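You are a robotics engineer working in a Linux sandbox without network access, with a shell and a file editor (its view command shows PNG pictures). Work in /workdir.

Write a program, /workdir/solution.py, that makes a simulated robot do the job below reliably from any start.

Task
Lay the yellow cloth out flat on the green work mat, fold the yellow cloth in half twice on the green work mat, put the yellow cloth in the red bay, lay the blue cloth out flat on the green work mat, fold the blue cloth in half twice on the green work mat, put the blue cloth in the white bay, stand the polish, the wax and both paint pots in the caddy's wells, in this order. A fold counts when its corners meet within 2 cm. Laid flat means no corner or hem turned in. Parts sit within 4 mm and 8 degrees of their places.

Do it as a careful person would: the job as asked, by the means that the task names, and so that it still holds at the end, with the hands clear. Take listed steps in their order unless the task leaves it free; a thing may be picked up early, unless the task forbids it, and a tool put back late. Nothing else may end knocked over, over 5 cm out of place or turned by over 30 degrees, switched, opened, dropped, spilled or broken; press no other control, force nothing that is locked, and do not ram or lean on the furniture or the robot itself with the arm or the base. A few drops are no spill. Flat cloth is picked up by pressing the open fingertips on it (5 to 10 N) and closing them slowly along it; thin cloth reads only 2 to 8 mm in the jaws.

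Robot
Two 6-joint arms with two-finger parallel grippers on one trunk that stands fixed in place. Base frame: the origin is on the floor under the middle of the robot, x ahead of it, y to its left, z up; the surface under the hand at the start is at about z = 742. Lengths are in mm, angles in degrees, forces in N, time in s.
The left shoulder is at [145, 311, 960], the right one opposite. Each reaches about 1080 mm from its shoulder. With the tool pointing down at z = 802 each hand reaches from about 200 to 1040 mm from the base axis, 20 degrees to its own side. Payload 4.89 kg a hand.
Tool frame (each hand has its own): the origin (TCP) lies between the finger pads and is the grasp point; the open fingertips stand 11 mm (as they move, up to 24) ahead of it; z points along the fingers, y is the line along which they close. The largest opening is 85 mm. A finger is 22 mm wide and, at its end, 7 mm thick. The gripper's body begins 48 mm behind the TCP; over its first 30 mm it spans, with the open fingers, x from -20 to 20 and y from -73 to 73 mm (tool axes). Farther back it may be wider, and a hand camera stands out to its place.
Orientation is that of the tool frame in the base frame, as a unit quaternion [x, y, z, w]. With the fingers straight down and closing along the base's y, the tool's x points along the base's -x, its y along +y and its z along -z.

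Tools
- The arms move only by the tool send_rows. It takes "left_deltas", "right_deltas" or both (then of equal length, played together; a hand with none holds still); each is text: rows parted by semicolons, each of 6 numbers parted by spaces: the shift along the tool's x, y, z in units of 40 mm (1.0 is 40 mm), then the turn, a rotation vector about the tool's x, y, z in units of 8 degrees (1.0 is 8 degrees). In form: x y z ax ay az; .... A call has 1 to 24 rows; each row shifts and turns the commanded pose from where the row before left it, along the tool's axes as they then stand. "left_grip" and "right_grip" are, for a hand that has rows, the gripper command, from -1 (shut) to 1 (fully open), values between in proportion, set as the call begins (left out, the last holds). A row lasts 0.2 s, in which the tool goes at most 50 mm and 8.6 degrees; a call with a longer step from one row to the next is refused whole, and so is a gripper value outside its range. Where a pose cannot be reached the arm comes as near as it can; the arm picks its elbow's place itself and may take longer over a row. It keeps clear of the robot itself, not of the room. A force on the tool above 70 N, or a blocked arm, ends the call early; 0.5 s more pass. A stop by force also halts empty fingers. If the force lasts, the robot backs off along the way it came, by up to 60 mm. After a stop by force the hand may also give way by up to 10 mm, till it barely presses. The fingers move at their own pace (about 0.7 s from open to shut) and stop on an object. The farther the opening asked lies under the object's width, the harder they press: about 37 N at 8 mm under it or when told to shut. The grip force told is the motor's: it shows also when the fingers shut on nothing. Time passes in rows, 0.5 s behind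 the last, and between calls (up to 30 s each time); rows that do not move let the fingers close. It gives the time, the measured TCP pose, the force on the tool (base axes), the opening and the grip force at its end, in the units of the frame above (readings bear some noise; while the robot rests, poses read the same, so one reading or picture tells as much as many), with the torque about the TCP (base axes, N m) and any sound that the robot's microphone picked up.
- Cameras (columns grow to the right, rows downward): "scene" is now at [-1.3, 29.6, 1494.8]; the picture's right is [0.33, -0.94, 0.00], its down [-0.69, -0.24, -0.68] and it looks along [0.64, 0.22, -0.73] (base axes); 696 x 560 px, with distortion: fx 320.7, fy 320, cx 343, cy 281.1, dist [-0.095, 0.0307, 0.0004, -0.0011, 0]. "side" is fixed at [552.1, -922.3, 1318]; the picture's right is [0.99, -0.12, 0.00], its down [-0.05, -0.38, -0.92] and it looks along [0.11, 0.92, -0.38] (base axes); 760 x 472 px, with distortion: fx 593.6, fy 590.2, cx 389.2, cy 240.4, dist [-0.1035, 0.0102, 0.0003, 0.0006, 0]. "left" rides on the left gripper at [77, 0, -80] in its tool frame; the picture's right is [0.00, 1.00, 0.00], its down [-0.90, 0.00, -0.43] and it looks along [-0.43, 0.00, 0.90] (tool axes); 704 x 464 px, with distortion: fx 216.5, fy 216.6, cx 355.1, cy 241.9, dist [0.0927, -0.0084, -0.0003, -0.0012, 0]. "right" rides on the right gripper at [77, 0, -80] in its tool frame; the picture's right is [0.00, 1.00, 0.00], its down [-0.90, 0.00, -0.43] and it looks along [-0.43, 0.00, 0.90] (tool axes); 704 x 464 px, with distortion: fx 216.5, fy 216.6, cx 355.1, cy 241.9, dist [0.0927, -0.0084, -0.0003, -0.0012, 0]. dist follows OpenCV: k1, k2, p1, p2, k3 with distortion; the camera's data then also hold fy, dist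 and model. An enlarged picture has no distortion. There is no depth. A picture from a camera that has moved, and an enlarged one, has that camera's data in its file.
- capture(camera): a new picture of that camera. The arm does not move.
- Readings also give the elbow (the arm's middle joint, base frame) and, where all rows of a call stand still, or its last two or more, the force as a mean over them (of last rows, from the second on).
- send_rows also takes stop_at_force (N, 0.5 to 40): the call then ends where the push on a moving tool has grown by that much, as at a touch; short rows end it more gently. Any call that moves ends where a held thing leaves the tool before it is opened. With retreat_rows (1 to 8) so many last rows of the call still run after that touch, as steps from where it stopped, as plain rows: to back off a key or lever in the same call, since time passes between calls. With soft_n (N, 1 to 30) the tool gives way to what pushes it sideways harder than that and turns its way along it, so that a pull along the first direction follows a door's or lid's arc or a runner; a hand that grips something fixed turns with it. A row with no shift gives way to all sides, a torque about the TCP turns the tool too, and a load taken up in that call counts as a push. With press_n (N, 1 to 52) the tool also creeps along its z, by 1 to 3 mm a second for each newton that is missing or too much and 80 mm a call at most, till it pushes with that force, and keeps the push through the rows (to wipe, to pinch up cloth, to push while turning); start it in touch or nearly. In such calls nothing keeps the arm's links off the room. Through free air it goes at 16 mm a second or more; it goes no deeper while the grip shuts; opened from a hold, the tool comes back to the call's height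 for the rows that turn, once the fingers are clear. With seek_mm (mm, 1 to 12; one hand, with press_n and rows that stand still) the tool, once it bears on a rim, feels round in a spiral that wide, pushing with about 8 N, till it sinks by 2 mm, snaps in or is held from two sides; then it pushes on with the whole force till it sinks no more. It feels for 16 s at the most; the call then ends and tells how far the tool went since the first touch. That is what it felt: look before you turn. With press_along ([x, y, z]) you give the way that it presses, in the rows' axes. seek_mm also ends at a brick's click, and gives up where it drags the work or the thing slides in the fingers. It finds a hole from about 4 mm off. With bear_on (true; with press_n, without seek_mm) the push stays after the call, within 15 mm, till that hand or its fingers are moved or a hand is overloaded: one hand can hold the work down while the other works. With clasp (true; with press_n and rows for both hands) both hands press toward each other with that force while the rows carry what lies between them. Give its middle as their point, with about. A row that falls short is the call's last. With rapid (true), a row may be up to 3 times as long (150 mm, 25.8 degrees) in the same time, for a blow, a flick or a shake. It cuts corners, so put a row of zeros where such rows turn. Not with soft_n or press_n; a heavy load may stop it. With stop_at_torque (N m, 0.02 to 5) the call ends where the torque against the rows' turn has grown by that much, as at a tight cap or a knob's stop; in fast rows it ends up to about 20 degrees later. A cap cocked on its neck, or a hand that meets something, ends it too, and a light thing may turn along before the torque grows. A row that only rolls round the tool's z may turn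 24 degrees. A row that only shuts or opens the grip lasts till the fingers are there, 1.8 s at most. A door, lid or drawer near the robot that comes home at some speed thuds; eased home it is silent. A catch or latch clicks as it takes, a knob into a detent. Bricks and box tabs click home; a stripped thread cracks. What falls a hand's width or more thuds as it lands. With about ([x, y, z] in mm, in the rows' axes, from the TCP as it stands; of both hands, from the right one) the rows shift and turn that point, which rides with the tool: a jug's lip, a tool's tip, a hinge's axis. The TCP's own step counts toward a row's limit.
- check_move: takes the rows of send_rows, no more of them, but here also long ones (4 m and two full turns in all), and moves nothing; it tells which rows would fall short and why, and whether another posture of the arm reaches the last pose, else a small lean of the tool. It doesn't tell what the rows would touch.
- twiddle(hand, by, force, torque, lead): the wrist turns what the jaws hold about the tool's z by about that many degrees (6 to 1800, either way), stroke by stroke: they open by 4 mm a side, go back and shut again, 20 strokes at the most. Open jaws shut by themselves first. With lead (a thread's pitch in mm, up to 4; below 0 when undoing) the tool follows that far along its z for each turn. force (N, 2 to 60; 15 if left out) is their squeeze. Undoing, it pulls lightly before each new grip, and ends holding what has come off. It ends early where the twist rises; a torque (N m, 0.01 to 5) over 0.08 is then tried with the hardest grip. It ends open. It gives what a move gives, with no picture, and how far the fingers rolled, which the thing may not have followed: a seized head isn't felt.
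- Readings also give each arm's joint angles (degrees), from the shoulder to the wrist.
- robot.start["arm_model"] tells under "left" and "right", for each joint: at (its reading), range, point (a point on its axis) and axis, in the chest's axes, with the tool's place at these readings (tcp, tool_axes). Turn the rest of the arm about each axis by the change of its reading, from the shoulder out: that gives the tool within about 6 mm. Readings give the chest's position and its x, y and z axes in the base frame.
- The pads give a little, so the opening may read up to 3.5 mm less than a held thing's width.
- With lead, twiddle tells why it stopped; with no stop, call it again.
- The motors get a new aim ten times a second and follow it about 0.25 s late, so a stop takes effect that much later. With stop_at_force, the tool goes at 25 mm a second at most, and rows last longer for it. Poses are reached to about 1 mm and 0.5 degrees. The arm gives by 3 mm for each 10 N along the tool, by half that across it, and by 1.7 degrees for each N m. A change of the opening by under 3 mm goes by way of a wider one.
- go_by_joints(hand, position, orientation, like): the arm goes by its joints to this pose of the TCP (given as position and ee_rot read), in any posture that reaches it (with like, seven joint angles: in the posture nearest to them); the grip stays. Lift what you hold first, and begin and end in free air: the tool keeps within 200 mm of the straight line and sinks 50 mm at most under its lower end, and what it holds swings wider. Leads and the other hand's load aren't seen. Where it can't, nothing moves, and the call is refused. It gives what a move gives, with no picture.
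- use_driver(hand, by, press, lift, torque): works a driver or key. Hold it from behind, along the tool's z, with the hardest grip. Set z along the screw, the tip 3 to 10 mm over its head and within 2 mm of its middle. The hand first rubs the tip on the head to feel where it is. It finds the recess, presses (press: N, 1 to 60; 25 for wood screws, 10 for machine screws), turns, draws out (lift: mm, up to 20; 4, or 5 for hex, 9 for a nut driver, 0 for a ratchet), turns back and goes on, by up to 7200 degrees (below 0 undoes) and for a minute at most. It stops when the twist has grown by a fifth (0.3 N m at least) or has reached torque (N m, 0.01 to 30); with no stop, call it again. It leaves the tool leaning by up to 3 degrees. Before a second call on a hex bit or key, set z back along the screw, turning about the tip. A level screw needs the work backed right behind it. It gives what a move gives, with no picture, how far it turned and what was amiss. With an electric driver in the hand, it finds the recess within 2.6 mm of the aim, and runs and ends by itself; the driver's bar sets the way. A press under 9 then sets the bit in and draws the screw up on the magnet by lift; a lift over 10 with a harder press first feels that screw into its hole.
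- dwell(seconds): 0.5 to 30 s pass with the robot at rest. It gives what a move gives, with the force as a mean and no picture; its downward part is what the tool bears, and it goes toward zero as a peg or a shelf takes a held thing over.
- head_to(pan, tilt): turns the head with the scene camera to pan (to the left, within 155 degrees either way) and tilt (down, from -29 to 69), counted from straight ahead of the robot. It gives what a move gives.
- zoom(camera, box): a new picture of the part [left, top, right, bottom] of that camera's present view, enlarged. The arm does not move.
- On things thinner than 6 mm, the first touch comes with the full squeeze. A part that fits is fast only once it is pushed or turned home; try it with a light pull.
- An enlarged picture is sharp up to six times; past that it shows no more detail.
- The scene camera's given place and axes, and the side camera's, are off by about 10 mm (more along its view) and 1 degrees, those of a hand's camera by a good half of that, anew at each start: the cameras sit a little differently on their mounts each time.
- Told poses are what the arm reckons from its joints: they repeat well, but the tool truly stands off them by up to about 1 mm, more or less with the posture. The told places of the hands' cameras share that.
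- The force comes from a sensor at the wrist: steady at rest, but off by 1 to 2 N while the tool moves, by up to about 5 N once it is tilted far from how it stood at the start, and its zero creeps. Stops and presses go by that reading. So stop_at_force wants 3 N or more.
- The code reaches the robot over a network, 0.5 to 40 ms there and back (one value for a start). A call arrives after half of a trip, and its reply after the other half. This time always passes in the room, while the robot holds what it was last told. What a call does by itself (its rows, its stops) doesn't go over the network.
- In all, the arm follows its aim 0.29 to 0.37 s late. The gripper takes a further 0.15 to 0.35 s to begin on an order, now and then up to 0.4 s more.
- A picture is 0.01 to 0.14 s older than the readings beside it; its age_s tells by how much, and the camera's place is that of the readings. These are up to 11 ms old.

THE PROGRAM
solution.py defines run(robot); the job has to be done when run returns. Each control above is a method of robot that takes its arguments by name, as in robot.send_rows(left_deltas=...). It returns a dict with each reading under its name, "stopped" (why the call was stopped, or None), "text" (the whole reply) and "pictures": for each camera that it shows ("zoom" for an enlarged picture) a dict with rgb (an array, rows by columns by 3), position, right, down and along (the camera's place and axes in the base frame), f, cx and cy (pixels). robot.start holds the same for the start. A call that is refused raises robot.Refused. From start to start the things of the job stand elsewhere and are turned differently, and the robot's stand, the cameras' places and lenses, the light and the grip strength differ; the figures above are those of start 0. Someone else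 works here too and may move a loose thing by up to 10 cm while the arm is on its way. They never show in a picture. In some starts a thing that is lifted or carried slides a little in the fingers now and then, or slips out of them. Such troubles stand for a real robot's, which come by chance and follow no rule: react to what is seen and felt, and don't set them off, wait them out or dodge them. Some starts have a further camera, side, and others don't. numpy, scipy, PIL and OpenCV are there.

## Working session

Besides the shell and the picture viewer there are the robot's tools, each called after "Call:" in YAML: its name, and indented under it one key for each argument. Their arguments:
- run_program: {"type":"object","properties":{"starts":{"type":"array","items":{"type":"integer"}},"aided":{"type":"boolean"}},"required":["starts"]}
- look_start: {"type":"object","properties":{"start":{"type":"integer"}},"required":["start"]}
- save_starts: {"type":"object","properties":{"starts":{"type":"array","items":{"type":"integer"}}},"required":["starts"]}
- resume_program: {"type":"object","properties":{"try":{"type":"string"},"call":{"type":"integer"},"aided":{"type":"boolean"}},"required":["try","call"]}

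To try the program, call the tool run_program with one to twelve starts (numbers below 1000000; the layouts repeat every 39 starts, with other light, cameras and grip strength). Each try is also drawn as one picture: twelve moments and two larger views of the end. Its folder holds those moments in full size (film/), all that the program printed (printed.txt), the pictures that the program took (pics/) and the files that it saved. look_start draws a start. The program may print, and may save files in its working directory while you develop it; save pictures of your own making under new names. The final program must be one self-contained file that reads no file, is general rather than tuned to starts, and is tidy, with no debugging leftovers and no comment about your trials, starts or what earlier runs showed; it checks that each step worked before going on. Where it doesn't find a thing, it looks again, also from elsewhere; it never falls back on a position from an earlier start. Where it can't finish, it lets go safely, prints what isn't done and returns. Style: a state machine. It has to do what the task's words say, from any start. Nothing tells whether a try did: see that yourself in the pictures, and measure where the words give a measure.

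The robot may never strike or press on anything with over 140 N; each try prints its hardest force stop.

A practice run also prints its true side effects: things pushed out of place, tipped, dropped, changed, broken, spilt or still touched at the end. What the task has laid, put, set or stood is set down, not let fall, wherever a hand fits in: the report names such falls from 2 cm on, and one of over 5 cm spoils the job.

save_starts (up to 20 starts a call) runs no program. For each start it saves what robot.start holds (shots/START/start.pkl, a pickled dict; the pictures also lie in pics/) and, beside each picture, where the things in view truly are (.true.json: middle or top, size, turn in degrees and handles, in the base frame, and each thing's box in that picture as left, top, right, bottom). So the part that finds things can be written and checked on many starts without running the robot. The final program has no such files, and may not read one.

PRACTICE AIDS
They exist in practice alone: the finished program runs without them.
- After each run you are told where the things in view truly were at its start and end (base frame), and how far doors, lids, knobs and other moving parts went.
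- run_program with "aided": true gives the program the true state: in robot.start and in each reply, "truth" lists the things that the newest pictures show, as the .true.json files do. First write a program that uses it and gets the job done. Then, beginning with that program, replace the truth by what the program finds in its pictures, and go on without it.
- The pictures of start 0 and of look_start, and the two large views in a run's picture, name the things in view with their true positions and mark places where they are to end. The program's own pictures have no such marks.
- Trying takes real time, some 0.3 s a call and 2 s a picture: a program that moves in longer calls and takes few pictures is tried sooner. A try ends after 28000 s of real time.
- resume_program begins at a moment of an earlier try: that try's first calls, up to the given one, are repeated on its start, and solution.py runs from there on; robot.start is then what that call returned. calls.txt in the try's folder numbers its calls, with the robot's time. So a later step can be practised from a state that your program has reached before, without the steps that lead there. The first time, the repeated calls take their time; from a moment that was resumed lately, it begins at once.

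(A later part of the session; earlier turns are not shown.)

View /tmp/m.png

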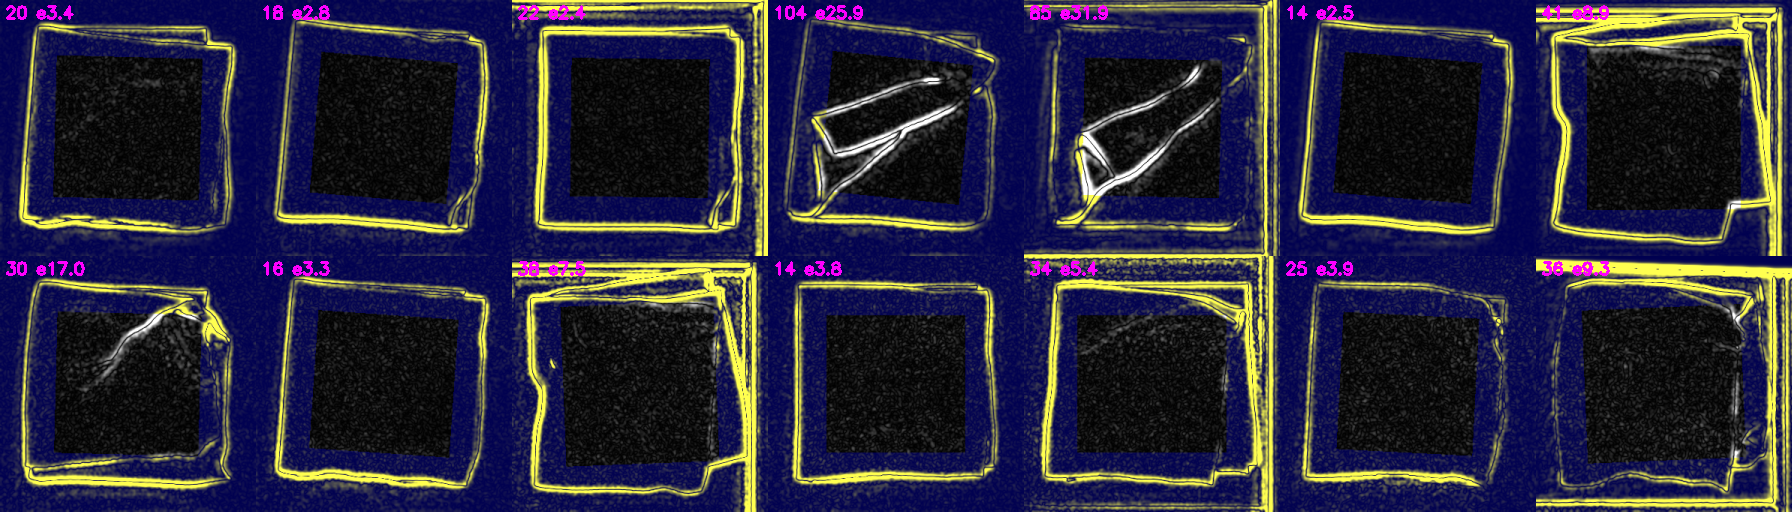

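```bash
cd /workdir && wc -l src/*.py dev/dbg.py dev/main.py && cat src/a_core.py src/b_survey.py
```

```text
  334 src/a_core.py
  111 src/b_survey.py
  101 src/c_things.py
   94 src/d_outline.py
  238 src/e_bench.py
  384 src/f_cloth.py
  139 src/g_job.py
   72 dev/dbg.py
    2 dev/main.py
 1475 total
import itertools
from collections import namedtuple

import cv2
import numpy as np
from scipy.ndimage import gaussian_filter1d, maximum_filter1d
from scipy.optimize import least_squares
from scipy.spatial.transform import Rotation

LEFT, RIGHT = "left", "right"
HANDS = (LEFT, RIGHT)
MAT_Z = 742.0
MAT_HALF = np.array([227.0, 309.0])
WALL_OFFSET = 545.0             # from the mat's middle to the wall on its left
WORK_FAR = 198.0                # the cloths need the mat up to so far behind its middle
TIP = 24.0                      # the shut fingertips' lead over the TCP
CLEAR = 115.0                   # fingertips so high pass over all that stands on the table
SQUARE = np.array([[-1.0, -1.0], [1.0, -1.0], [1.0, 1.0], [-1.0, 1.0]])


# ---------------------------------------------------------------- geometry

def norm(v):
    return float(np.linalg.norm(v))


def unit(v):
    return np.asarray(v, float) / max(norm(v), 1e-9)


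def bearing(v):
    return float(np.degrees(np.arctan2(v[1], v[0])))


def heading(degrees):
    return np.array([np.cos(np.radians(degrees)), np.sin(np.radians(degrees))])


def across(v):
    """The plane vector turned by a quarter turn to the left."""
    return np.array([-v[1], v[0]])


def wrap(degrees, period=360.0):
    return (degrees + period / 2) % period - period / 2


def turned(points, degrees):
    x = heading(degrees)
    return np.asarray(points, float) @ np.array([x, across(x)])


def gap_to_segment(points, a, b):
    points = np.asarray(points, float)
    share = np.clip((points - a) @ (b - a) / max(norm(b - a) ** 2, 1e-9), 0, 1)
    return np.linalg.norm(points - a - share[..., None] * (b - a), axis=-1)


def at_height(points, height):
    """Plane points as points in space, so high over the mat."""
    points = np.asarray(points, float)
    z = np.broadcast_to(MAT_Z + height, points.shape[:-1])
    return np.concatenate([points, z[..., None]], axis=-1)


def pose(xy, height, yaw=0.0, pitch=0.0, roll=0.0):
    """A hand's pose: the place of the shut fingertips, their height over the mat, and angles.

    At yaw 0 the fingers close along y and the camera is on the robot's side. Pitch swings the
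    fingertips forward about the closing line, roll swings them to the left along it.
    """
    return np.array([xy[0], xy[1], height, yaw, pitch, roll], float)


def raised(p, by):
    return p + np.array([0, 0, by, 0, 0, 0])


def shifted(p, by):
    return p + np.array([by[0], by[1], 0, 0, 0, 0])


RIGHT_REST = pose([400, -400], 200, 60)
DOWNWARD = np.diag([-1.0, 1.0, -1.0])
HAND_BALLS = np.array([[0, 0, 8, 25], [0, 0, -30, 48], [0, 0, -70, 62], [0, 0, -130, 48], [0, 0, -185, 50],
                       [0, 0, -242, 65], [77, 0, -80, 35]], float)      # in the tool's axes, with radius


def tool_frame(p):
    """The TCP and the tool's axes for a pose."""
    axes = Rotation.from_euler("ZYX", [p[3], -p[4], p[5]], degrees=True).as_matrix() @ DOWNWARD
    return at_height(p[:2], p[2]) - TIP * axes[:, 2], axes


def tilted(p, lean):
    """The pose with the fingertips swung toward a plane direction, by its length in degrees."""
    turn = Rotation.from_rotvec([lean[1], -lean[0], 0], degrees=True).as_matrix()
    yaw, nod, roll = Rotation.from_matrix(turn @ tool_frame(p)[1] @ DOWNWARD).as_euler("ZYX", degrees=True)
    return pose(p, p[2], p[3] + wrap(yaw - p[3]), -nod, roll)


def arm_shape(hand, p):
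    """The arm's azimuth, its stretch from shoulder to wrist, and the wrist housing's place."""
    side = 1 if hand == LEFT else -1
    shoulder = np.array([60.0, 420.0 * side, 960.0])
    tcp, axes = tool_frame(p)
    wrist = tcp - 242 * axes[:, 2] - shoulder
    azimuth = bearing(wrist) + side * np.degrees(np.arcsin(134 / max(norm(wrist[:2]), 134)))
    lateral = np.append(heading(azimuth + 90), 0)
    housing = wrist + 134 * side * lateral - 100 * unit(np.cross(axes[:, 2], lateral))
    return azimuth, norm(housing), shoulder + housing


def hand_gap(poses):
    """The room between the two hands, each taken as a chain of balls."""
    chains = []
    for hand, p in poses.items():
        tcp, axes = tool_frame(p)
        chains.append(np.vstack([tcp + HAND_BALLS[:, :3] @ axes.T, arm_shape(hand, p)[2]]))
    radii = np.append(HAND_BALLS[:, 3], 65)
    return (np.linalg.norm(chains[0][:, None] - chains[1], axis=-1) - radii[:, None] - radii).min()


# ---------------------------------------------------------------- the arms

class Setback(Exception):
    """A step did not come off; the job goes on from a fresh look."""


class Slipped(Setback):
    """What a hand held has left it."""


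class Arms:
    """Moves the hands through poses and keeps the newest readings."""

    def __init__(self, robot):
        self.robot = robot
        self.readings = dict(robot.start)
        self.aims = {hand: self.pose(hand) for hand in HANDS}
        self.wall_y = np.inf

    def width(self, hand):
        return self.readings[hand + "_width"]

    def force(self, hand):
        """The force on the hand; as a mean, where the last call ended at rest."""
        return np.array(self.readings.get(hand + "_mean force", self.readings[hand + "_wrist_force"]), float)

    def pose(self, hand):
        axes = Rotation.from_quat(self.readings[hand + "_ee_rot"]).as_matrix()
        tips = np.array(self.readings[hand + "_position"]) + TIP * axes[:, 2]
        yaw, nod, roll = Rotation.from_matrix(axes @ DOWNWARD).as_euler("ZYX", degrees=True)
        p = pose(tips, tips[2] - MAT_Z, yaw, -nod, roll)
        azimuth = arm_shape(hand, p)[0]
        p[3] = azimuth + wrap(yaw - azimuth)
        return p

    def reaches(self, hand, p):
        """Whether the arm gets to the pose, with wrist, fingers and camera clear of the wall."""
        azimuth, stretch, housing = arm_shape(hand, p)
        tcp, axes = tool_frame(p)
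        outermost = max(housing[1] + 75, (tcp + axes @ [90, 0, -90])[1] + 40,
                        (tcp - 242 * axes[:, 2])[1] + 70, tcp[1] + 80)
        untwisted = np.cross(axes[:, 2], np.append(heading(azimuth - 90), 0))
        twist = p[3] - azimuth + wrap(bearing(untwisted @ axes) - p[3] + azimuth)
        return 150 < stretch < 805 and abs(twist) < 170 and outermost < self.wall_y

    def leaned(self, hand, p):
        """The pose, with the tool leaning as far from or toward the arm's base as reach needs."""
        radial = np.r_[0, 0, 0, 0, heading(arm_shape(hand, p)[0] - p[3])]
        for lean in sorted(range(-44, 45, 4), key=abs):
            if self.reaches(hand, p + lean * radial):
                return p + lean * radial
        return None

    def pitched(self, hand, poses, most=32):
        """The poses with the least common pitch that brings them all within reach."""
        for pitch in sorted(range(-most, most + 1, 4), key=abs):
            tried = [p + [0, 0, 0, 0, pitch, 0] for p in poses]
            if all(self.reaches(hand, p) for p in tried):
                return tried
        return None

    def follow(self, stations, step=45.0, opening=None, rest=1, **options):
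        """Takes the hands through stations ({hand: pose}, optionally with its own "step").

        Returns why the robot stopped early, if that was asked for; other stops are setbacks.
        """
        hands = [h for h in HANDS if any(h in station for station in stations)]
        tracks = {h: [self.aims[h]] for h in hands}
        for station in stations:
            ends = {h: (tracks[h][-1], station.get(h, tracks[h][-1])) for h in hands}
            count = max(max(norm(b[:3] - a[:3]) / station.get("step", step),
                            np.abs(b[3:] - a[3:]).sum() / 8.4) for a, b in ends.values())
            for h, (a, b) in ends.items():
                tracks[h].extend(np.linspace(a, b, int(np.ceil(count)) + 1)[1:])
        tracks = {h: track + [track[-1]] * rest for h, track in tracks.items()}
        for first in range(0, len(tracks[hands[0]]) - 1, 24):
            why = self._send({h: track[first:first + 25] for h, track in tracks.items()}, opening, options)
            if why and "as was asked" in why:
                return why
            if why:
                raise (Slipped if "left the tool" in why else Setback)(why)
        return None

    def move(self, hand, *poses, **options):
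        return self.follow([{hand: p} for p in poses], **options)

    def travel(self, goals, opening=None, rest=1):
        """Takes hands up, over the things on the table and down to their goals ({hand: pose})."""
        def aloft(hand, p):
            high = raised(p, max(CLEAR - p[2], 0))
            leaned = self.leaned(hand, high)
            return high if leaned is None else leaned

        self.follow([{h: aloft(h, self.aims[h]) for h in goals},
                     {h: aloft(h, p) for h, p in goals.items()}, goals], opening=opening, rest=rest)

    def stay(self, hands, rows=1, opening=None, **options):
        """Holds still, while the fingers move or the tool presses."""
        return self.follow([{h: self.aims[h] for h in hands}], opening=opening, rest=rows, **options)

    def feel(self, hand, goal, step, force):
        """Moves till the goal or a touch that a second try confirms; tells whether it touched."""
        touch = None
        while self.move(hand, goal, step=step, stop_at_force=force):
            if touch is not None and norm(self.pose(hand)[:3] - goal[:3]) > norm(touch - goal[:3]) - 1.5:
                return True
            touch = self.pose(hand)[:3]
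        return False

    @staticmethod
    def _deltas(tracks):
        texts = {}
        for hand, track in tracks.items():
            frames = [tool_frame(p) for p in track]
            rows = [np.r_[axes.T @ (to - tcp) / 40,
                          Rotation.from_matrix(axes.T @ to_axes).as_rotvec(degrees=True) / 8]
                    for (tcp, axes), (to, to_axes) in zip(frames, frames[1:])]
            texts[hand + "_deltas"] = "; ".join(" ".join(f"{v:.4f}" for v in row) for row in rows)
        return texts

    def _send(self, tracks, opening, options):
        call = {**self._deltas(tracks), **options}
        if opening is not None:
            call.update({hand + "_grip": float(np.clip(opening / 42.5 - 1, -1, 1)) for hand in tracks})
        reply = self.robot.send_rows(**call)
        self.readings = reply
        self.aims.update({hand: track[-1] for hand, track in tracks.items()})
        for hand in HANDS:
            reached = self.pose(hand)
            if hand in tracks and not reply["stopped"] and norm(reached - self.aims[hand]) > 6: DBG('   SHORT', hand, self.aims[hand], reached - self.aims[hand])
            if reply["stopped"] or hand in tracks and ("press_n" in options or norm(reached - self.aims[hand]) > 4):
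                self.aims[hand] = reached
        return reply["stopped"]


# ---------------------------------------------------------------- pictures

class View:
    """A picture with its camera; mount corrects the told place and axes (mm, degrees)."""

    def __init__(self, picture, mount=np.zeros(6)):
        self.picture = picture
        told = np.column_stack([picture["right"], picture["down"], picture["along"]])
        self.place = np.asarray(picture["position"]) + told @ mount[:3]
        self.axes = told @ Rotation.from_rotvec(mount[3:], degrees=True).as_matrix()
        self.focal = np.array([picture["f"], picture.get("fy", picture["f"])])
        self.centre = np.array([picture["cx"], picture["cy"]])
        self.dist = np.asarray(picture.get("dist", np.zeros(5)), float)
        self.rgb = np.ascontiguousarray(picture["rgb"])
        self.size = np.array(self.rgb.shape[1::-1])

    def _distort(self, ideal):
        k1, k2, p1, p2, k3 = self.dist
        x, y = ideal[..., 0], ideal[..., 1]
        r2 = np.minimum(x * x + y * y, 5.0)
        gain = 1 + r2 * (k1 + r2 * (k2 + r2 * k3))
        return np.stack([x * gain + 2 * p1 * x * y + p2 * (r2 + 2 * x * x),
                         y * gain + 2 * p2 * x * y + p1 * (r2 + 2 * y * y)], axis=-1)

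    def pixels(self, points):
        local = (np.asarray(points, float) - self.place) @ self.axes
        ideal = np.clip(local[..., :2] / np.maximum(local[..., 2:], 1e-3), -20, 20)
        return self._distort(ideal) * self.focal + self.centre

    def ground(self, pixels, height=0.0):
        """Where the pixels' rays meet the level so high over the mat."""
        seen = (np.asarray(pixels, float) - self.centre) / self.focal
        ideal = seen.copy()
        for _ in range(12 if self.dist.any() else 0):
            ideal += 0.8 * (seen - self._distort(ideal))
        rays = ideal @ self.axes[:, :2].T + self.axes[:, 2]
        drop = np.minimum(rays[..., 2:], -1e-3)
        return self.place[:2] + rays[..., :2] * (MAT_Z + height - self.place[2]) / drop

    def shows(self, points):
        """Which of the points lie within the picture."""
        uv = self.pixels(points)
        return ((uv > 2) & (uv < self.size - 3)).all(axis=-1)

    def sample(self, points, image=None, outside=0):
        """The picture's values (or those of an image like it) at a 2-D array of points."""
        uv = self.pixels(points).astype(np.float32)
        return cv2.remap(self.rgb if image is None else image, uv[..., 0], uv[..., 1],
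                         cv2.INTER_LINEAR, borderValue=outside)


class Eye:
    """The left hand's camera."""

    def __init__(self, arms):
        self.arms = arms
        self.mount = np.zeros(6)
        self.lens = arms.robot.capture(camera=LEFT)["pictures"][LEFT]
        tcp, axes = tool_frame(arms.pose(LEFT))
        self.seat = {name: axes.T @ self.lens[name] for name in ("right", "down", "along")}
        self.offset = axes.T @ (self.lens["position"] - tcp)

    def whole(self):
        return View(self.arms.robot.capture(camera=LEFT)["pictures"][LEFT], self.mount)

    def enlarged(self, centre, half, height=0.0):
        """An enlarged picture of the level square round the centre."""
        tcp, axes = tool_frame(self.arms.pose(LEFT))
        camera = {**self.lens, **{name: axes @ v for name, v in self.seat.items()},
                  "position": tcp + axes @ self.offset}
        view = View(camera, self.mount)
        pixels = view.pixels(at_height(centre + half * SQUARE, height))
        low = np.clip(pixels.min(axis=0), 0, view.size - 40)
        high = np.clip(pixels.max(axis=0), low + 40, view.size)
        reply = self.arms.robot.zoom(camera=LEFT, box=[int(v) for v in (*low, *high)])
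        return View(reply["pictures"]["zoom"], self.mount)


# ---------------------------------------------------------------- colours

HUES = {"red": (-18, 18, 0.45), "yellow": (38, 80, 0.5), "green": (100, 168, 0.14),
        "teal": (165, 200, 0.3), "blue": (184, 228, 0.34)}       # from, to, least saturation
MAT_COLOUR = np.array([0.74, 1.0, 0.86])


def colour_mask(rgb, colour, strictness=1.0):
    hue, saturation, value = cv2.split(cv2.cvtColor(rgb.astype(np.float32), cv2.COLOR_RGB2HSV))
    low, high, least = HUES[colour]
    return ((hue - low) % 360 < high - low) & (saturation > least * strictness) & (value > 25)


def balanced(rgb):
    """The picture without its colour cast, judged by the mat."""
    mat = rgb[colour_mask(rgb, "green")]
    if len(mat) < 2000:
        return rgb.astype(np.float32)
    seen = np.median(mat, axis=0)
    return (rgb * (MAT_COLOUR * seen[1] / seen)).astype(np.float32)


def grid(centre, half, pitch):
    """Plane points round a centre: rows go along x, columns along y."""
    half = np.broadcast_to(half, 2)
    axes = [c + pitch * np.arange(-int(h / pitch), int(h / pitch) + 1) for c, h in zip(centre, half)]
    return np.stack(np.meshgrid(*axes, indexing="ij"), axis=-1)


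def largest_patch(mask):
    count, labels, stats, _ = cv2.connectedComponentsWithStats(mask.astype(np.uint8))
    return labels == 1 + stats[1:, cv2.CC_STAT_AREA].argmax() if count > 1 else labels > 0


def peak(profiles):
    """Each row's highest value and its place, to a fraction of a sample."""
    at = np.clip(profiles.argmax(axis=1), 1, profiles.shape[1] - 2)
    a, b, c = (profiles[np.arange(len(profiles)), at + k] for k in (-1, 0, 1))
    return b, at + np.clip((c - a) / 2 / np.maximum(2 * b - a - c, 1e-9), -1, 1)


# ---------------------------------------------------------------- the mat

class Frame:
    """The place and turn of something that lies on the table."""

    def __init__(self, centre, yaw=0.0):
        self.centre, self.yaw = np.array(centre, float), float(yaw)

    def at(self, offsets):
        return self.centre + turned(offsets, self.yaw)

    def offsets(self, points):
        return turned(np.asarray(points, float) - self.centre, -self.yaw)


def find_mat(view):
    """The mat's rough place, from a picture of the whole table."""
    pitch = 5.0
    points = grid([700, 100], [650, 900], pitch)
    top = view.sample(at_height(points, 0))
    found = (colour_mask(top, "green") | colour_mask(top, "red")).astype(np.float32)
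    cover = cv2.blur(found, tuple((2 * MAT_HALF[::-1] / pitch).astype(int)),
                     borderType=cv2.BORDER_CONSTANT)
    if cover.max() < 0.4:
        return None
    return Frame(points[cover > 0.99 * cover.max()].mean(axis=0))


def mat_edge_pixels(view, mat, reach):
    """Pixels on the mat's edges, each with its edge's outward normal in the mat's frame."""
    steps = np.linspace(-reach - 8, reach + 8, int(2 * reach + 17))
    pixels, normals = [], []
    for normal in np.array([[1.0, 0], [-1, 0], [0, 1]]):
        along = np.linspace(-0.96, 0.96, 60)[:, None] * across(normal)
        lines = ((normal + along) * MAT_HALF)[:, None] + steps[:, None] * normal
        points = at_height(mat.at(lines), 0)
        rgb = view.sample(points).astype(np.float32)
        green = cv2.GaussianBlur(rgb[..., 1] - (rgb[..., 0] + rgb[..., 2]) / 2, (9, 1), 1.5)
        at = np.clip(peak(-np.gradient(green, axis=1))[1], 7, len(steps) - 8)
        rows, inner, outer = np.arange(len(at)), at.astype(int) - 6, at.astype(int) + 7
        is_mat, shown = colour_mask(rgb, "green"), view.shows(points)
        good = (is_mat[rows, inner] & ~is_mat[rows, outer] & shown[rows, inner] & shown[rows, outer]
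                & (np.abs(steps[0] + at) < reach))
        edge = lines[:, 0] + at[:, None] * normal
        pixels.append(view.pixels(at_height(mat.at(edge[good]), 0)))
        normals.append(np.tile(normal, (good.sum(), 1)))
    return np.concatenate(pixels), np.concatenate(normals)


def calibrate(pictures, mat):
    """Fits the hand camera's mount and the mat's frame to the mat's edges in several pictures.

    Returns both, and the share of the edge points that agree with them.
    """
    fit = np.r_[np.zeros(6), mat.centre, mat.yaw]
    for reach in (60, 25, 8, 5):
        edges = [mat_edge_pixels(View(p, fit[:6]), Frame(fit[6:8], fit[8]), reach) for p in pictures]

        def misses(x):
            frame = Frame(x[6:8], x[8])
            gaps = [((frame.offsets(View(p, x[:6]).ground(pixels)) - normals * MAT_HALF)
                     * normals).sum(axis=1) for p, (pixels, normals) in zip(pictures, edges)]
            return np.concatenate(gaps + [x[:3] / 4, x[3:6] / 0.5])

        fit = least_squares(misses, fit, loss="soft_l1" if reach > 10 else "cauchy",
                            f_scale=reach / 10).x
    agreeing = np.abs(misses(fit)) < 1.5
    return fit[:6], Frame(fit[6:8], fit[8]), agreeing.sum() / max(len(agreeing), 200)
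```

```bash
cd /workdir && cat src/f_cloth.py
```

```text
# ---------------------------------------------------------------- handling a cloth

LANE_Y = 80.0                   # the middle of the strip of the mat on which cloths are laid
HEAPS = {"yellow": (-60, 340), "blue": (140, 340)}      # where to look first, in the mat's frame
OUTWARD = {LEFT: 1, RIGHT: -1}
SPLAY = {LEFT: 15.0, RIGHT: 25.0}

# Ways to lay what hangs from the hands: advance, height, the fingertips' trailing lean, mm a row.
TRAIL_WAY = ((0, 370, 0, 12), (30, 330, 0, 22), (110, 285, 0, 22), (210, 200, 0, 22), (340, 50, -15, 22),
             (370, 20, -15, 22))
SPREAD_WAY = ((0, 280, 0, 12), (25, 237, 0, 15), (75, 192, 0, 18), (165, 117, -8, 22), (270, 32, -15, 22),
              (305, 18, -15, 12))
FOLD_WAY = ((0, 152, 0, 25), (1, 150, 0, 0.7), (12, 132, 0, 14), (27, 112, 0, 14), (62, 88, 12, 16),
            (112, 50, 30, 16), (147, 21, 30, 16), (162, 12, 30, 10))
FLAT_TILT = 48.0                # the hand's lean as it takes cloth from the side
TAIL = 60.0                     # a trailed square follows the hand like a point so far behind it
WRIST_NEAR = 312.0              # a wrist nearer than this meets the trunk


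def placed(hold, frame, height, lean=(0, 0)):
    """The poses of hands that stand as the hold ({hand: pose}) says within a frame."""
    return {h: tilted(pose(frame.at(p[:2]), height, p[3] + frame.yaw, *p[4:]), lean) for h, p in hold.items()}


def laying(hold, start, direction, way):
    """The stations that lay a hanging cloth from a start frame on, along a direction in that frame."""
    ahead, stations = turned(direction, start.yaw), []
    for advance, height, lean, step in way:
        place = start.centre + advance * ahead
        if ahead[0] < -0.7:
            lean = min(lean, np.degrees((place[0] - WRIST_NEAR) / 266))
        stations.append({**placed(hold, Frame(place, start.yaw), height, -lean * ahead), "step": step})
    return stations


def abreast(span):
    """The hold of two hands side by side, leaning apart where they are close."""
    return {h: pose([0, side * span / 2], 0, -90 * side, SPLAY[h] * ramp(span, 205, 130)) for h, side in OUTWARD.items()}


class Cloth:
    """Spreads, folds and puts away the cloth of one colour."""

    def __init__(self, bench, colour):
        self.bench, self.arms, self.colour = bench, bench.arms, colour
        self.outline = self.view = None
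        self.centre = None              # where it should lie
        self.held_at = []               # where the hands last let go of it
        self.sense = 0                  # the sense in which it was just spread
        self.random = np.random.default_rng(0)

    def trace(self, centre, half, level):
        """Takes the outline of the cloth, as lying on that level, from where the camera is."""
        SPY[0].tag = 'look ' + self.colour  # DBG
        self.view = self.bench.eye.enlarged(centre, half)
        SPY[0].tag = ''  # DBG
        rim = cloth_rim(self.view, self.colour, centre, half + 100, self.bench.caddy, level)
        self.outline = None if rim is None else Outline(rim)
        return self.outline

    def look(self, centre, half, height, level=2.0):
        """Takes the outline from above, with the hands clear of the cloth."""
        poses = [pose(centre + [45, 0], h) for h in range(height, height - 101, -20)]
        above = next((p for p in poses if self.arms.reaches(LEFT, p)), None)
        above = self.bench.vantage(poses[-1][:2], poses[-1][2]) if above is None else above
        self.arms.travel({LEFT: above, RIGHT: self.bench.aside()}, 85)
        return self.trace(centre, half, level)

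    def find(self):
        """Looks for the cloth where it should lie, else elsewhere; and again, if it is off the picture's middle."""
        places = list(self.bench.mat.at([HEAPS[self.colour], (0, LANE_Y + 20), (-160, 100), (0, -150)]))
        for centre in places if self.centre is None else [self.centre] + places[1:] + places[:1]:
            for _ in range(3):
                if self.look(centre, 225, 330) is None:
                    break
                if np.abs(self.outline.rim - centre).max() < 185:
                    return self.outline
                offset = self.bench.mat.offsets((self.outline.rim.min(axis=0) + self.outline.rim.max(axis=0)) / 2)
                centre, last = self.bench.mat.at(np.clip(offset, [-200, -200], [150, 350])), centre
                if norm(centre - last) < 30:
                    return self.outline
        if self.outline is None:
            raise Setback(f"the {self.colour} cloth is not to be seen")
        return self.outline

    def carry(self, stations, rest=1):
        """Takes the held cloth through stations, with the tools leaning where reach needs it."""
        hands = [h for h in HANDS if h in stations[0]]
        for station, hand in itertools.product(stations, hands):
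            leaned = self.arms.leaned(hand, station[hand])
            station[hand] = station[hand] if leaned is None else leaned
        self.check_hold(hands)
        self.arms.follow(stations, rest=rest)
        self.check_hold(hands)

    def check_hold(self, hands):
        if min(self.arms.width(h) for h in hands) < 1.0:
            raise Slipped(f"the {self.colour} cloth is not in the fingers")

    def press(self, grips, force):
        """Sets the fingertips on the cloth and lowers them till they push with that force.

        An arm that is drawn in is stiff, and pushes less.
        """
        arms = self.arms
        touch = {h: raised(p, 2 + 11 * np.sin(np.radians(abs(p[4])))) for h, p in grips.items()}
        wanted = {h: np.interp(arm_shape(h, p)[1], [300, 500], [0.7 * force, force]) for h, p in grips.items()}
        arms.follow([{h: raised(p, 9) for h, p in touch.items()}], step=20, rest=4)
        free = {h: arms.force(h)[2] for h in grips}
        IMB(self, grips, 0)  # DBG
        arms.follow([touch], step=3, stop_at_force=8, rest=3)
        for _ in range(10):
            lack = {h: wanted[h] - arms.force(h)[2] + free[h] for h in grips if arms.aims[h][2] > touch[h][2] - 9}
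            lack = {h: newtons for h, newtons in lack.items() if not -3 < newtons < 1}
            if not lack:
                return
            arms.follow([{h: raised(arms.aims[h], -np.clip(newtons / 3.5, -1, 2.5)) for h, newtons in lack.items()}],
                        rest=3)

    def pinch(self, grips):
        """Presses the open fingertips on the cloth and closes them along it."""
        arms = self.arms
        arms.travel({h: raised(p, 55) for h, p in grips.items()}, 30, rest=0)
        for force in (5.5, 8.0):
            self.press(grips, force)
            IMB(self, grips, 1)  # DBG
            arms.stay(list(grips), opening=0)
            DBG('   shut', *[(h[0], round(arm_shape(h, p)[1]), round(p[4]), round(arms.pose(h)[2], 1), arms.force(h)[2], self.imb[h], arms.width(h)) for h, p in grips.items()])
            grips = {h: p for h, p in grips.items() if arms.width(h) < 1.8}
            if not grips:
                return
            for h in grips: TIPS(SPY[0], 'miss', h)  # DBG
            arms.follow([{h: raised(p, 25) for h, p in grips.items()}], step=8, opening=30, rest=0)
        raise Setback("the fingers missed the cloth")

    def let_go(self, hands, opening=30.0):
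        """Opens the fingers, draws them back along themselves and lifts them."""
        arms = self.arms
        arms.stay(hands, 3, opening=opening)
        back = {h: arms.aims[h] - np.r_[tool_frame(arms.aims[h])[1][:, 2] * 30, 0, 0, 0] for h in hands}
        arms.follow([back, {h: raised(p, 25) for h, p in back.items()}], step=15, rest=0)

    def grip_at(self, hand, vertex, side, facing):
        """What speaks against pinching at a vertex, along its hem on one side (1 or -1), and the pose for it.

        A pinch leaves a crease. Along a hem that does no harm; across a corner it turns the corner in.
        """
        square, choices = ramp(vertex.angle, 50, 80), []
        place = vertex.place + (34 - 7 * square) * turned(vertex.inward, -16 * side * square)
        yaw = facing + wrap(bearing(vertex.inward) + side * (15 + 30 * square) - facing, 180)
        for turn in range(-20, 21, 10) if self.bench.room_at(place) else ():
            ends = self.arms.pitched(hand, [pose(place, h, yaw + turn) for h in (0, 60)])
            if ends is not None:
                heel = np.clip(ends[0][4], -8, 8) * heading(yaw + turn)
                choices.append(((turn / 25) ** 2 + (ends[0][4] / 50) ** 2,
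                                shifted(ends[0], heel * (heel @ vertex.inward > 0))))
        return min(choices, key=lambda choice: choice[0], default=(np.inf, None))

    def choose_point(self):
        """The best grip for the left hand alone (at a likely corner, else anywhere), and its vertex."""
        outline, choices = self.outline, []
        spots = list(outline.vertices)
        for place in outline.rim[::40]:
            inward = unit(outline.frame.centre - place)
            spots += [Vertex(0, place + depth * inward, inward, 0, -0.55 - depth / 100) for depth in (0, 35)]
        for spot, side in itertools.product(spots, (1, -1)):
            cost, grip = self.grip_at(LEFT, spot, side, 0)
            if grip is not None and outline.depth(grip[:2]) > 5:
                choices.append((spot.corner - cost + self.random.normal(0, 0.1), grip, spot))
        if not choices:
            raise Setback(f"the {self.colour} cloth is out of reach")
        return max(choices, key=lambda choice: choice[0])[1:]

    def trail(self, grip, vertex):
        """Lifts the cloth by one point till it hangs, and trails it out across the mat."""
        mat = self.bench.mat
        start = Frame(mat.at([-30, 330]), mat.yaw + 7)
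        hold = {LEFT: pose([0, 0], 0, np.clip(wrap(grip[3] + 90 - bearing(vertex.inward)), -135, 135))}
        self.pinch({LEFT: grip})
        self.centre, self.held_at, self.sense = start.at([0, -225]), [], 0
        self.carry([{LEFT: pose(grip[:2] + share * (start.centre - grip[:2]), height, grip[3]), "step": step}
                    for share, height, step in ((0.1, 120, 25), (0.6, 370, 35))], rest=0)
        self.carry(laying(hold, start, [0, -1], TRAIL_WAY))
        self.let_go([LEFT])

    def choose_pair(self):
        """The best grips for both hands, at best at the ends of a hem that hung free, and the sense to lay in.

        The sense is 1 away from the robot and -1 toward it; the cloth keeps its upper side up.
        """
        outline, choices = self.outline, []
        for right, left in itertools.permutations(outline.vertices, 2):
            span, turn = norm(left.place - right.place), wrap(bearing(left.place - right.place) - 90)
            if span < 150 or not -80 < turn < 100:
                continue
            costs, grips = zip(*(self.grip_at(h, v, np.copysign(1, across(v.inward) @ heading(facing)), facing)
                                 for h, v, facing in ((LEFT, left, turn - 90), (RIGHT, right, turn + 90))))
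            hem = ramp(outline.waviness(left, right), 25, 10) * ramp(abs(span - 240), 45, 20)
            again = sum(norm(v.place - place) < 55 for v in (left, right) for place in self.held_at)
            merit = ((left.corner + right.corner) * (1 + 0.5 * hem) + hem + min(span, 260) / 200
                     - 2 * left.corner * right.corner * ramp(span, 265, 285) - 0.5 * again ** 2
                     - sum(costs) - (turn / 150) ** 2 + self.random.normal(0, 0.1))
            if np.isfinite(merit) and hand_gap(dict(zip(HANDS, grips))) > 20:
                sense = -np.copysign(1, (left.inward + right.inward) @ heading(turn))
                choices.append((merit, dict(zip(HANDS, grips)), sense))
        return max(choices, key=lambda choice: choice[0])[1:] if choices else None

    def spread(self, grips, sense):
        """Lifts the cloth by two points, draws it out between them and lays it on the mat."""
        mat = self.bench.mat
        line = grips[LEFT][:2] - grips[RIGHT][:2]
        middle, span, turn = grips[RIGHT][:2] + line / 2, norm(line) - 4, wrap(bearing(line) - 90 - mat.yaw)
        farthest = min(np.clip(790 - mat.centre[0], 140, 205), self.bench.free_depth() - 45)
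        nearest = max(WRIST_NEAR + 45 - mat.centre[0], -230)
        start = Frame(mat.at([nearest if sense > 0 else farthest, LANE_Y]), mat.yaw)
        aloft, stations = placed(abreast(span), start, 0), []
        for share, height in ((0, 40), (0.1, 120), (0.25, 200), (0.5, 265), (0.75, 280), (1, 280)):
            frame = Frame(middle + share * (start.at([40 * sense, 0]) - middle), mat.yaw + (1 - share) * turn)
            stations.append({h: np.r_[p[:3], grips[h][3:] + share * (aloft[h][3:] - grips[h][3:])]
                             for h, p in placed(abreast(span), frame, height).items()} | {"step": 28})
        self.pinch(grips)
        self.centre, self.held_at, self.sense = start.at([205 * sense, 0]), [], 0
        self.carry(stations, rest=3)
        if self.outline.open < 0.85:
            span = self.draw_out(span)
        self.carry(laying(abreast(span), start, [sense, 0], SPREAD_WAY))
        self.held_at, self.sense = [self.arms.aims[h][:2] for h in HANDS], sense
        self.let_go(HANDS)

    def draw_out(self, span):
        """Parts the hands till the cloth between them begins to pull; returns the span just short of that."""
        arms = self.arms
        line = unit(arms.aims[LEFT][:2] - arms.aims[RIGHT][:2])
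        ends = {h: shifted(arms.aims[h], OUTWARD[h] * line * max(300 - span, 1) / 2) for h in HANDS}

        def pull():
            return (arms.force(RIGHT) - arms.force(LEFT))[:2] @ line / 2

        slack = pull()
        for _ in range(8):
            if not arms.follow([ends], step=2, stop_at_force=2.5, rest=0):
                break
            arms.stay(HANDS, 3)
            DBG('   pull', round(norm(arms.pose(LEFT)[:2] - arms.pose(RIGHT)[:2])), pull() - slack)
            if pull() - slack > 0.8:
                break
        DBG('   drawn', round(span), round(norm(arms.pose(LEFT)[:2] - arms.pose(RIGHT)[:2])), pull() - slack, [arms.width(h) for h in HANDS])
        return norm(arms.pose(LEFT)[:2] - arms.pose(RIGHT)[:2]) - 7

    def smooth(self):
        """Slides the cloth back by its trailing corners, which pulls out the pleat along the hem that was held."""
        arms, corners, back = self.arms, self.outline.corners, -60 * self.sense * heading(self.bench.mat.yaw)
        grips = {}
        for hand, corner in zip(HANDS, corners[[3, 0] if self.sense > 0 else [2, 1]]):
            p = pose(corner + 24 * unit(corners.mean(axis=0) - corner), 0, -90 * OUTWARD[hand])
            grips[hand] = (arms.pitched(hand, [p, raised(shifted(p, back), 40)]) or [p])[0]
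        self.centre, self.held_at, self.sense = corners.mean(axis=0) + back, [], 0
        arms.travel({h: raised(p, 40) for h, p in grips.items()}, 0, rest=0)
        self.press(grips, 3.0)
        ends = {h: shifted(arms.aims[h], back) for h in HANDS}
        arms.follow([ends | {"step": 8}, {h: raised(p, 30) for h, p in ends.items()}], step=15, rest=0)

    def midline(self, first):
        """The rim's points in the middles of a side and of the opposite one."""
        corners = np.roll(self.outline.corners, -first, axis=0)
        ends = corners[:2].mean(axis=0), corners[2:].mean(axis=0)
        return [self.outline.crossing(end, ends[1] - ends[0]) for end in ends]

    def fold_once(self):
        """Lifts the flat cloth by its middle line, so that it hangs folded, and lays it as a strip.

        The strip's right end juts out over the caddy's rim, where a finger can get under both
        its layers. The right hand keeps hold of the fold there.
        """
        arms, caddy = self.arms, self.bench.caddy
        right, left = self.midline(0)
        frame = Frame((right + left) / 2, bearing(left - right) - 90)
        hold = {h: pose([0, OUTWARD[h] * (norm(left - right) / 2 - 12)], 0, -90) for h in HANDS}
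        grips = {h: arms.pitched(h, [p, raised(p, FOLD_WAY[0][1])], 24) for h, p in placed(hold, frame, 0).items()}
        if any(ends is None or not self.bench.room_at(ends[0][:2]) for ends in grips.values()):
            raise Setback(f"the {self.colour} cloth lies out of reach for a fold")
        hems_x = max(82, WRIST_NEAR + 312 - caddy.centre[0])
        start = Frame(caddy.at([hems_x + 50, BAY_HALF - 29 + norm(left - right) / 2]), caddy.yaw)
        way = laying(hold, start, [-1, 0], FOLD_WAY)
        for station in way:
            station[RIGHT][2] += np.interp(station[RIGHT][2], [12, 112], [CADDY_TOP + 4, 0])
        self.pinch({h: ends[0] for h, ends in grips.items()})
        self.carry([{h: ends[1] for h, ends in grips.items()} | {"step": 16}], rest=0)
        self.carry(way)
        self.let_go([LEFT])
        held = way[-1][RIGHT]
        arms.move(RIGHT, tilted(pose(held, held[2], caddy.yaw - 90), 45 * heading(caddy.yaw)), rest=0)

    def look_at_strip(self):
        """The corners of the strip that the right hand holds: far right, far left and near left."""
        centre = self.arms.aims[RIGHT][:2] + [50, 115]
        self.arms.travel({LEFT: self.bench.vantage(centre + [110, 30], 220)}, 85)
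        if self.trace(centre, 170, 4) is None:
            raise Setback(f"the {self.colour} cloth is not to be seen")
        corners = self.outline.corners[1:].copy()
        corners[0] = self.view.ground(self.view.pixels(at_height(corners[0], 4)), CADDY_TOP + 2)
        return corners

    def grasp_flat(self, corner):
        """Takes the corner that juts out over the rim from the side; returns the hand's yaw for that."""
        arms, caddy = self.arms, self.bench.caddy
        x, y = caddy.offsets(corner) + [-15, 17]
        nail, ahead = caddy.at([max(x, 52), min(y, BAY_HALF - 6)]), heading(caddy.yaw + 90)
        for yaw in caddy.yaw + np.array([15, -190, -195, -200, -205]):
            pointing = heading(wrap(yaw, 180) + 90)
            grip = tilted(pose(nail + 14 * pointing, CADDY_FLOOR + 21, yaw), FLAT_TILT * pointing)
            if arms.reaches(LEFT, shifted(grip, -22 * ahead)):
                break
        else:
            raise Setback(f"the end of the {self.colour} cloth is out of reach")
        ready = shifted(grip, -22 * ahead)
        arms.move(LEFT, self.bench.vantage(nail + [40, 130], 170, max(yaw, -150)), rest=0)
        arms.follow([{LEFT: raised(ready, 45)}, {LEFT: ready, "step": 10}, {LEFT: grip, "step": 6},
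                     {LEFT: raised(grip, 12), "step": 6}], opening=42)
        TIPS(SPY[0], 'in', LEFT, (235, 150, 475, 350))  # DBG
        arms.stay([LEFT], opening=0)
        DBG('   flat', round(yaw), round(x), round(y), arms.width(LEFT), round(hand_gap(arms.aims)))
        return yaw

    def fold_twice(self, corners):
        """Turns the strip's right half over onto its left half, like a page."""
        arms, ahead = self.arms, heading(self.bench.caddy.yaw)
        yaw = self.grasp_flat(corners[0])
        end = bearing(corners[1] - corners[2])
        starts = {h: arms.aims[h][:2] for h in HANDS}
        goals = {LEFT: Frame(corners[1], end).at([-15, -18]), RIGHT: Frame(corners[2], end).at([13, -12])}
        stations = []
        for angle in (18, 35, 50, 70, 90, 110, 130, 150, 165, 180):
            cos, sin = heading(angle)
            share, twist = (1 - cos) / 2, (1 - cos) * (-15 if yaw > -90 else 22)
            at = {h: pose(starts[h] + share * (goals[h] - starts[h]), 40 - 25 * share + 72 * sin) for h in HANDS}
            at[LEFT][3], at[RIGHT][3] = yaw + twist, bearing(ahead) - 90 + angle
            lean = (FLAT_TILT - 78 * share) * heading(wrap(yaw, 180) + twist + 90) - 10 * sin * ahead
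            stations.append({LEFT: tilted(at[LEFT], lean), RIGHT: tilted(at[RIGHT], 45 * ahead), "step": 14})
        self.carry(stations, rest=2)
        arms.follow([{h: raised(arms.aims[h], 4) for h in HANDS}], opening=16, rest=0)
        self.let_go(HANDS, 16)

    def gather(self, edge, inward):
        """Takes a fold with all its layers: one finger pins them, the other sweeps the mat up to it."""
        def stance(opening):
            sin = 2.6 / (max(opening, 8) + 7)
            return pose(edge + (22 - max(opening, 5) / 2) * inward, sin * (max(opening, 5) / 2 + 7),
                        bearing(inward) - 90, 0, np.degrees(np.arcsin(sin)))

        arms = self.arms
        arms.travel({LEFT: self.bench.vantage(self.bench.mat.at([-40, 230]), 200),
                     RIGHT: raised(stance(30), 25)}, 30, rest=0)
        self.press({RIGHT: stance(30)}, 5)
        lift = arms.aims[RIGHT][2] - stance(30)[2]
        for opening in (25, 20, 15, 10, 0):
            arms.move(RIGHT, raised(stance(opening), lift), opening=opening, rest=0)
        DBG('   loop', round(arm_shape(RIGHT, stance(0))[1]), lift, arms.force(RIGHT)[2], arms.width(RIGHT))

    def put_away(self):
        """Takes the folded cloth by its last fold and trails it low over the rim into its bay."""
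        bay, inward = self.bay(), across(unit(self.outline.corners[1] - self.outline.corners[0]))
        self.gather(self.midline(0)[0], inward)
        grip = self.arms.aims[RIGHT]
        tail = grip[:2] + TAIL * inward
        knots = np.array([tail, tail - 60 * inward, bay.at([0, 170]), bay.at([0, 110])])
        shares = np.linspace(0, 1, 11)[:, None]
        tails = shares ** [0, 1, 2, 3] * (1 - shares) ** [3, 2, 1, 0] * [1, 3, 3, 1] @ knots
        tails = np.vstack([tails, bay.at([[0, y] for y in np.linspace(90, TAIL - 51, 5)])])
        stations = []
        for tail, course in zip(tails[1:], np.gradient(tails, axis=0)[1:]):
            place = tail + TAIL * unit(course)
            height = min(50, 13 + 0.8 * norm(place - grip[:2]), 19 + 0.6 * norm(tail - tails[-1]))
            tilt = min(35, np.degrees((place[0] - WRIST_NEAR) / 266) / max(-unit(course)[0], 0.01))
            stations.append({RIGHT: pose(place, height, bearing(-course) - 90, 0, tilt), "step": 12})
        stations[-1][RIGHT][5] = 28
        self.carry(stations)
        self.centre = bay.centre
        self.let_go([RIGHT], 22)

    def bay(self):
        return Frame(self.bench.caddy.at(BAYS[self.colour]), self.bench.caddy.yaw)
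```

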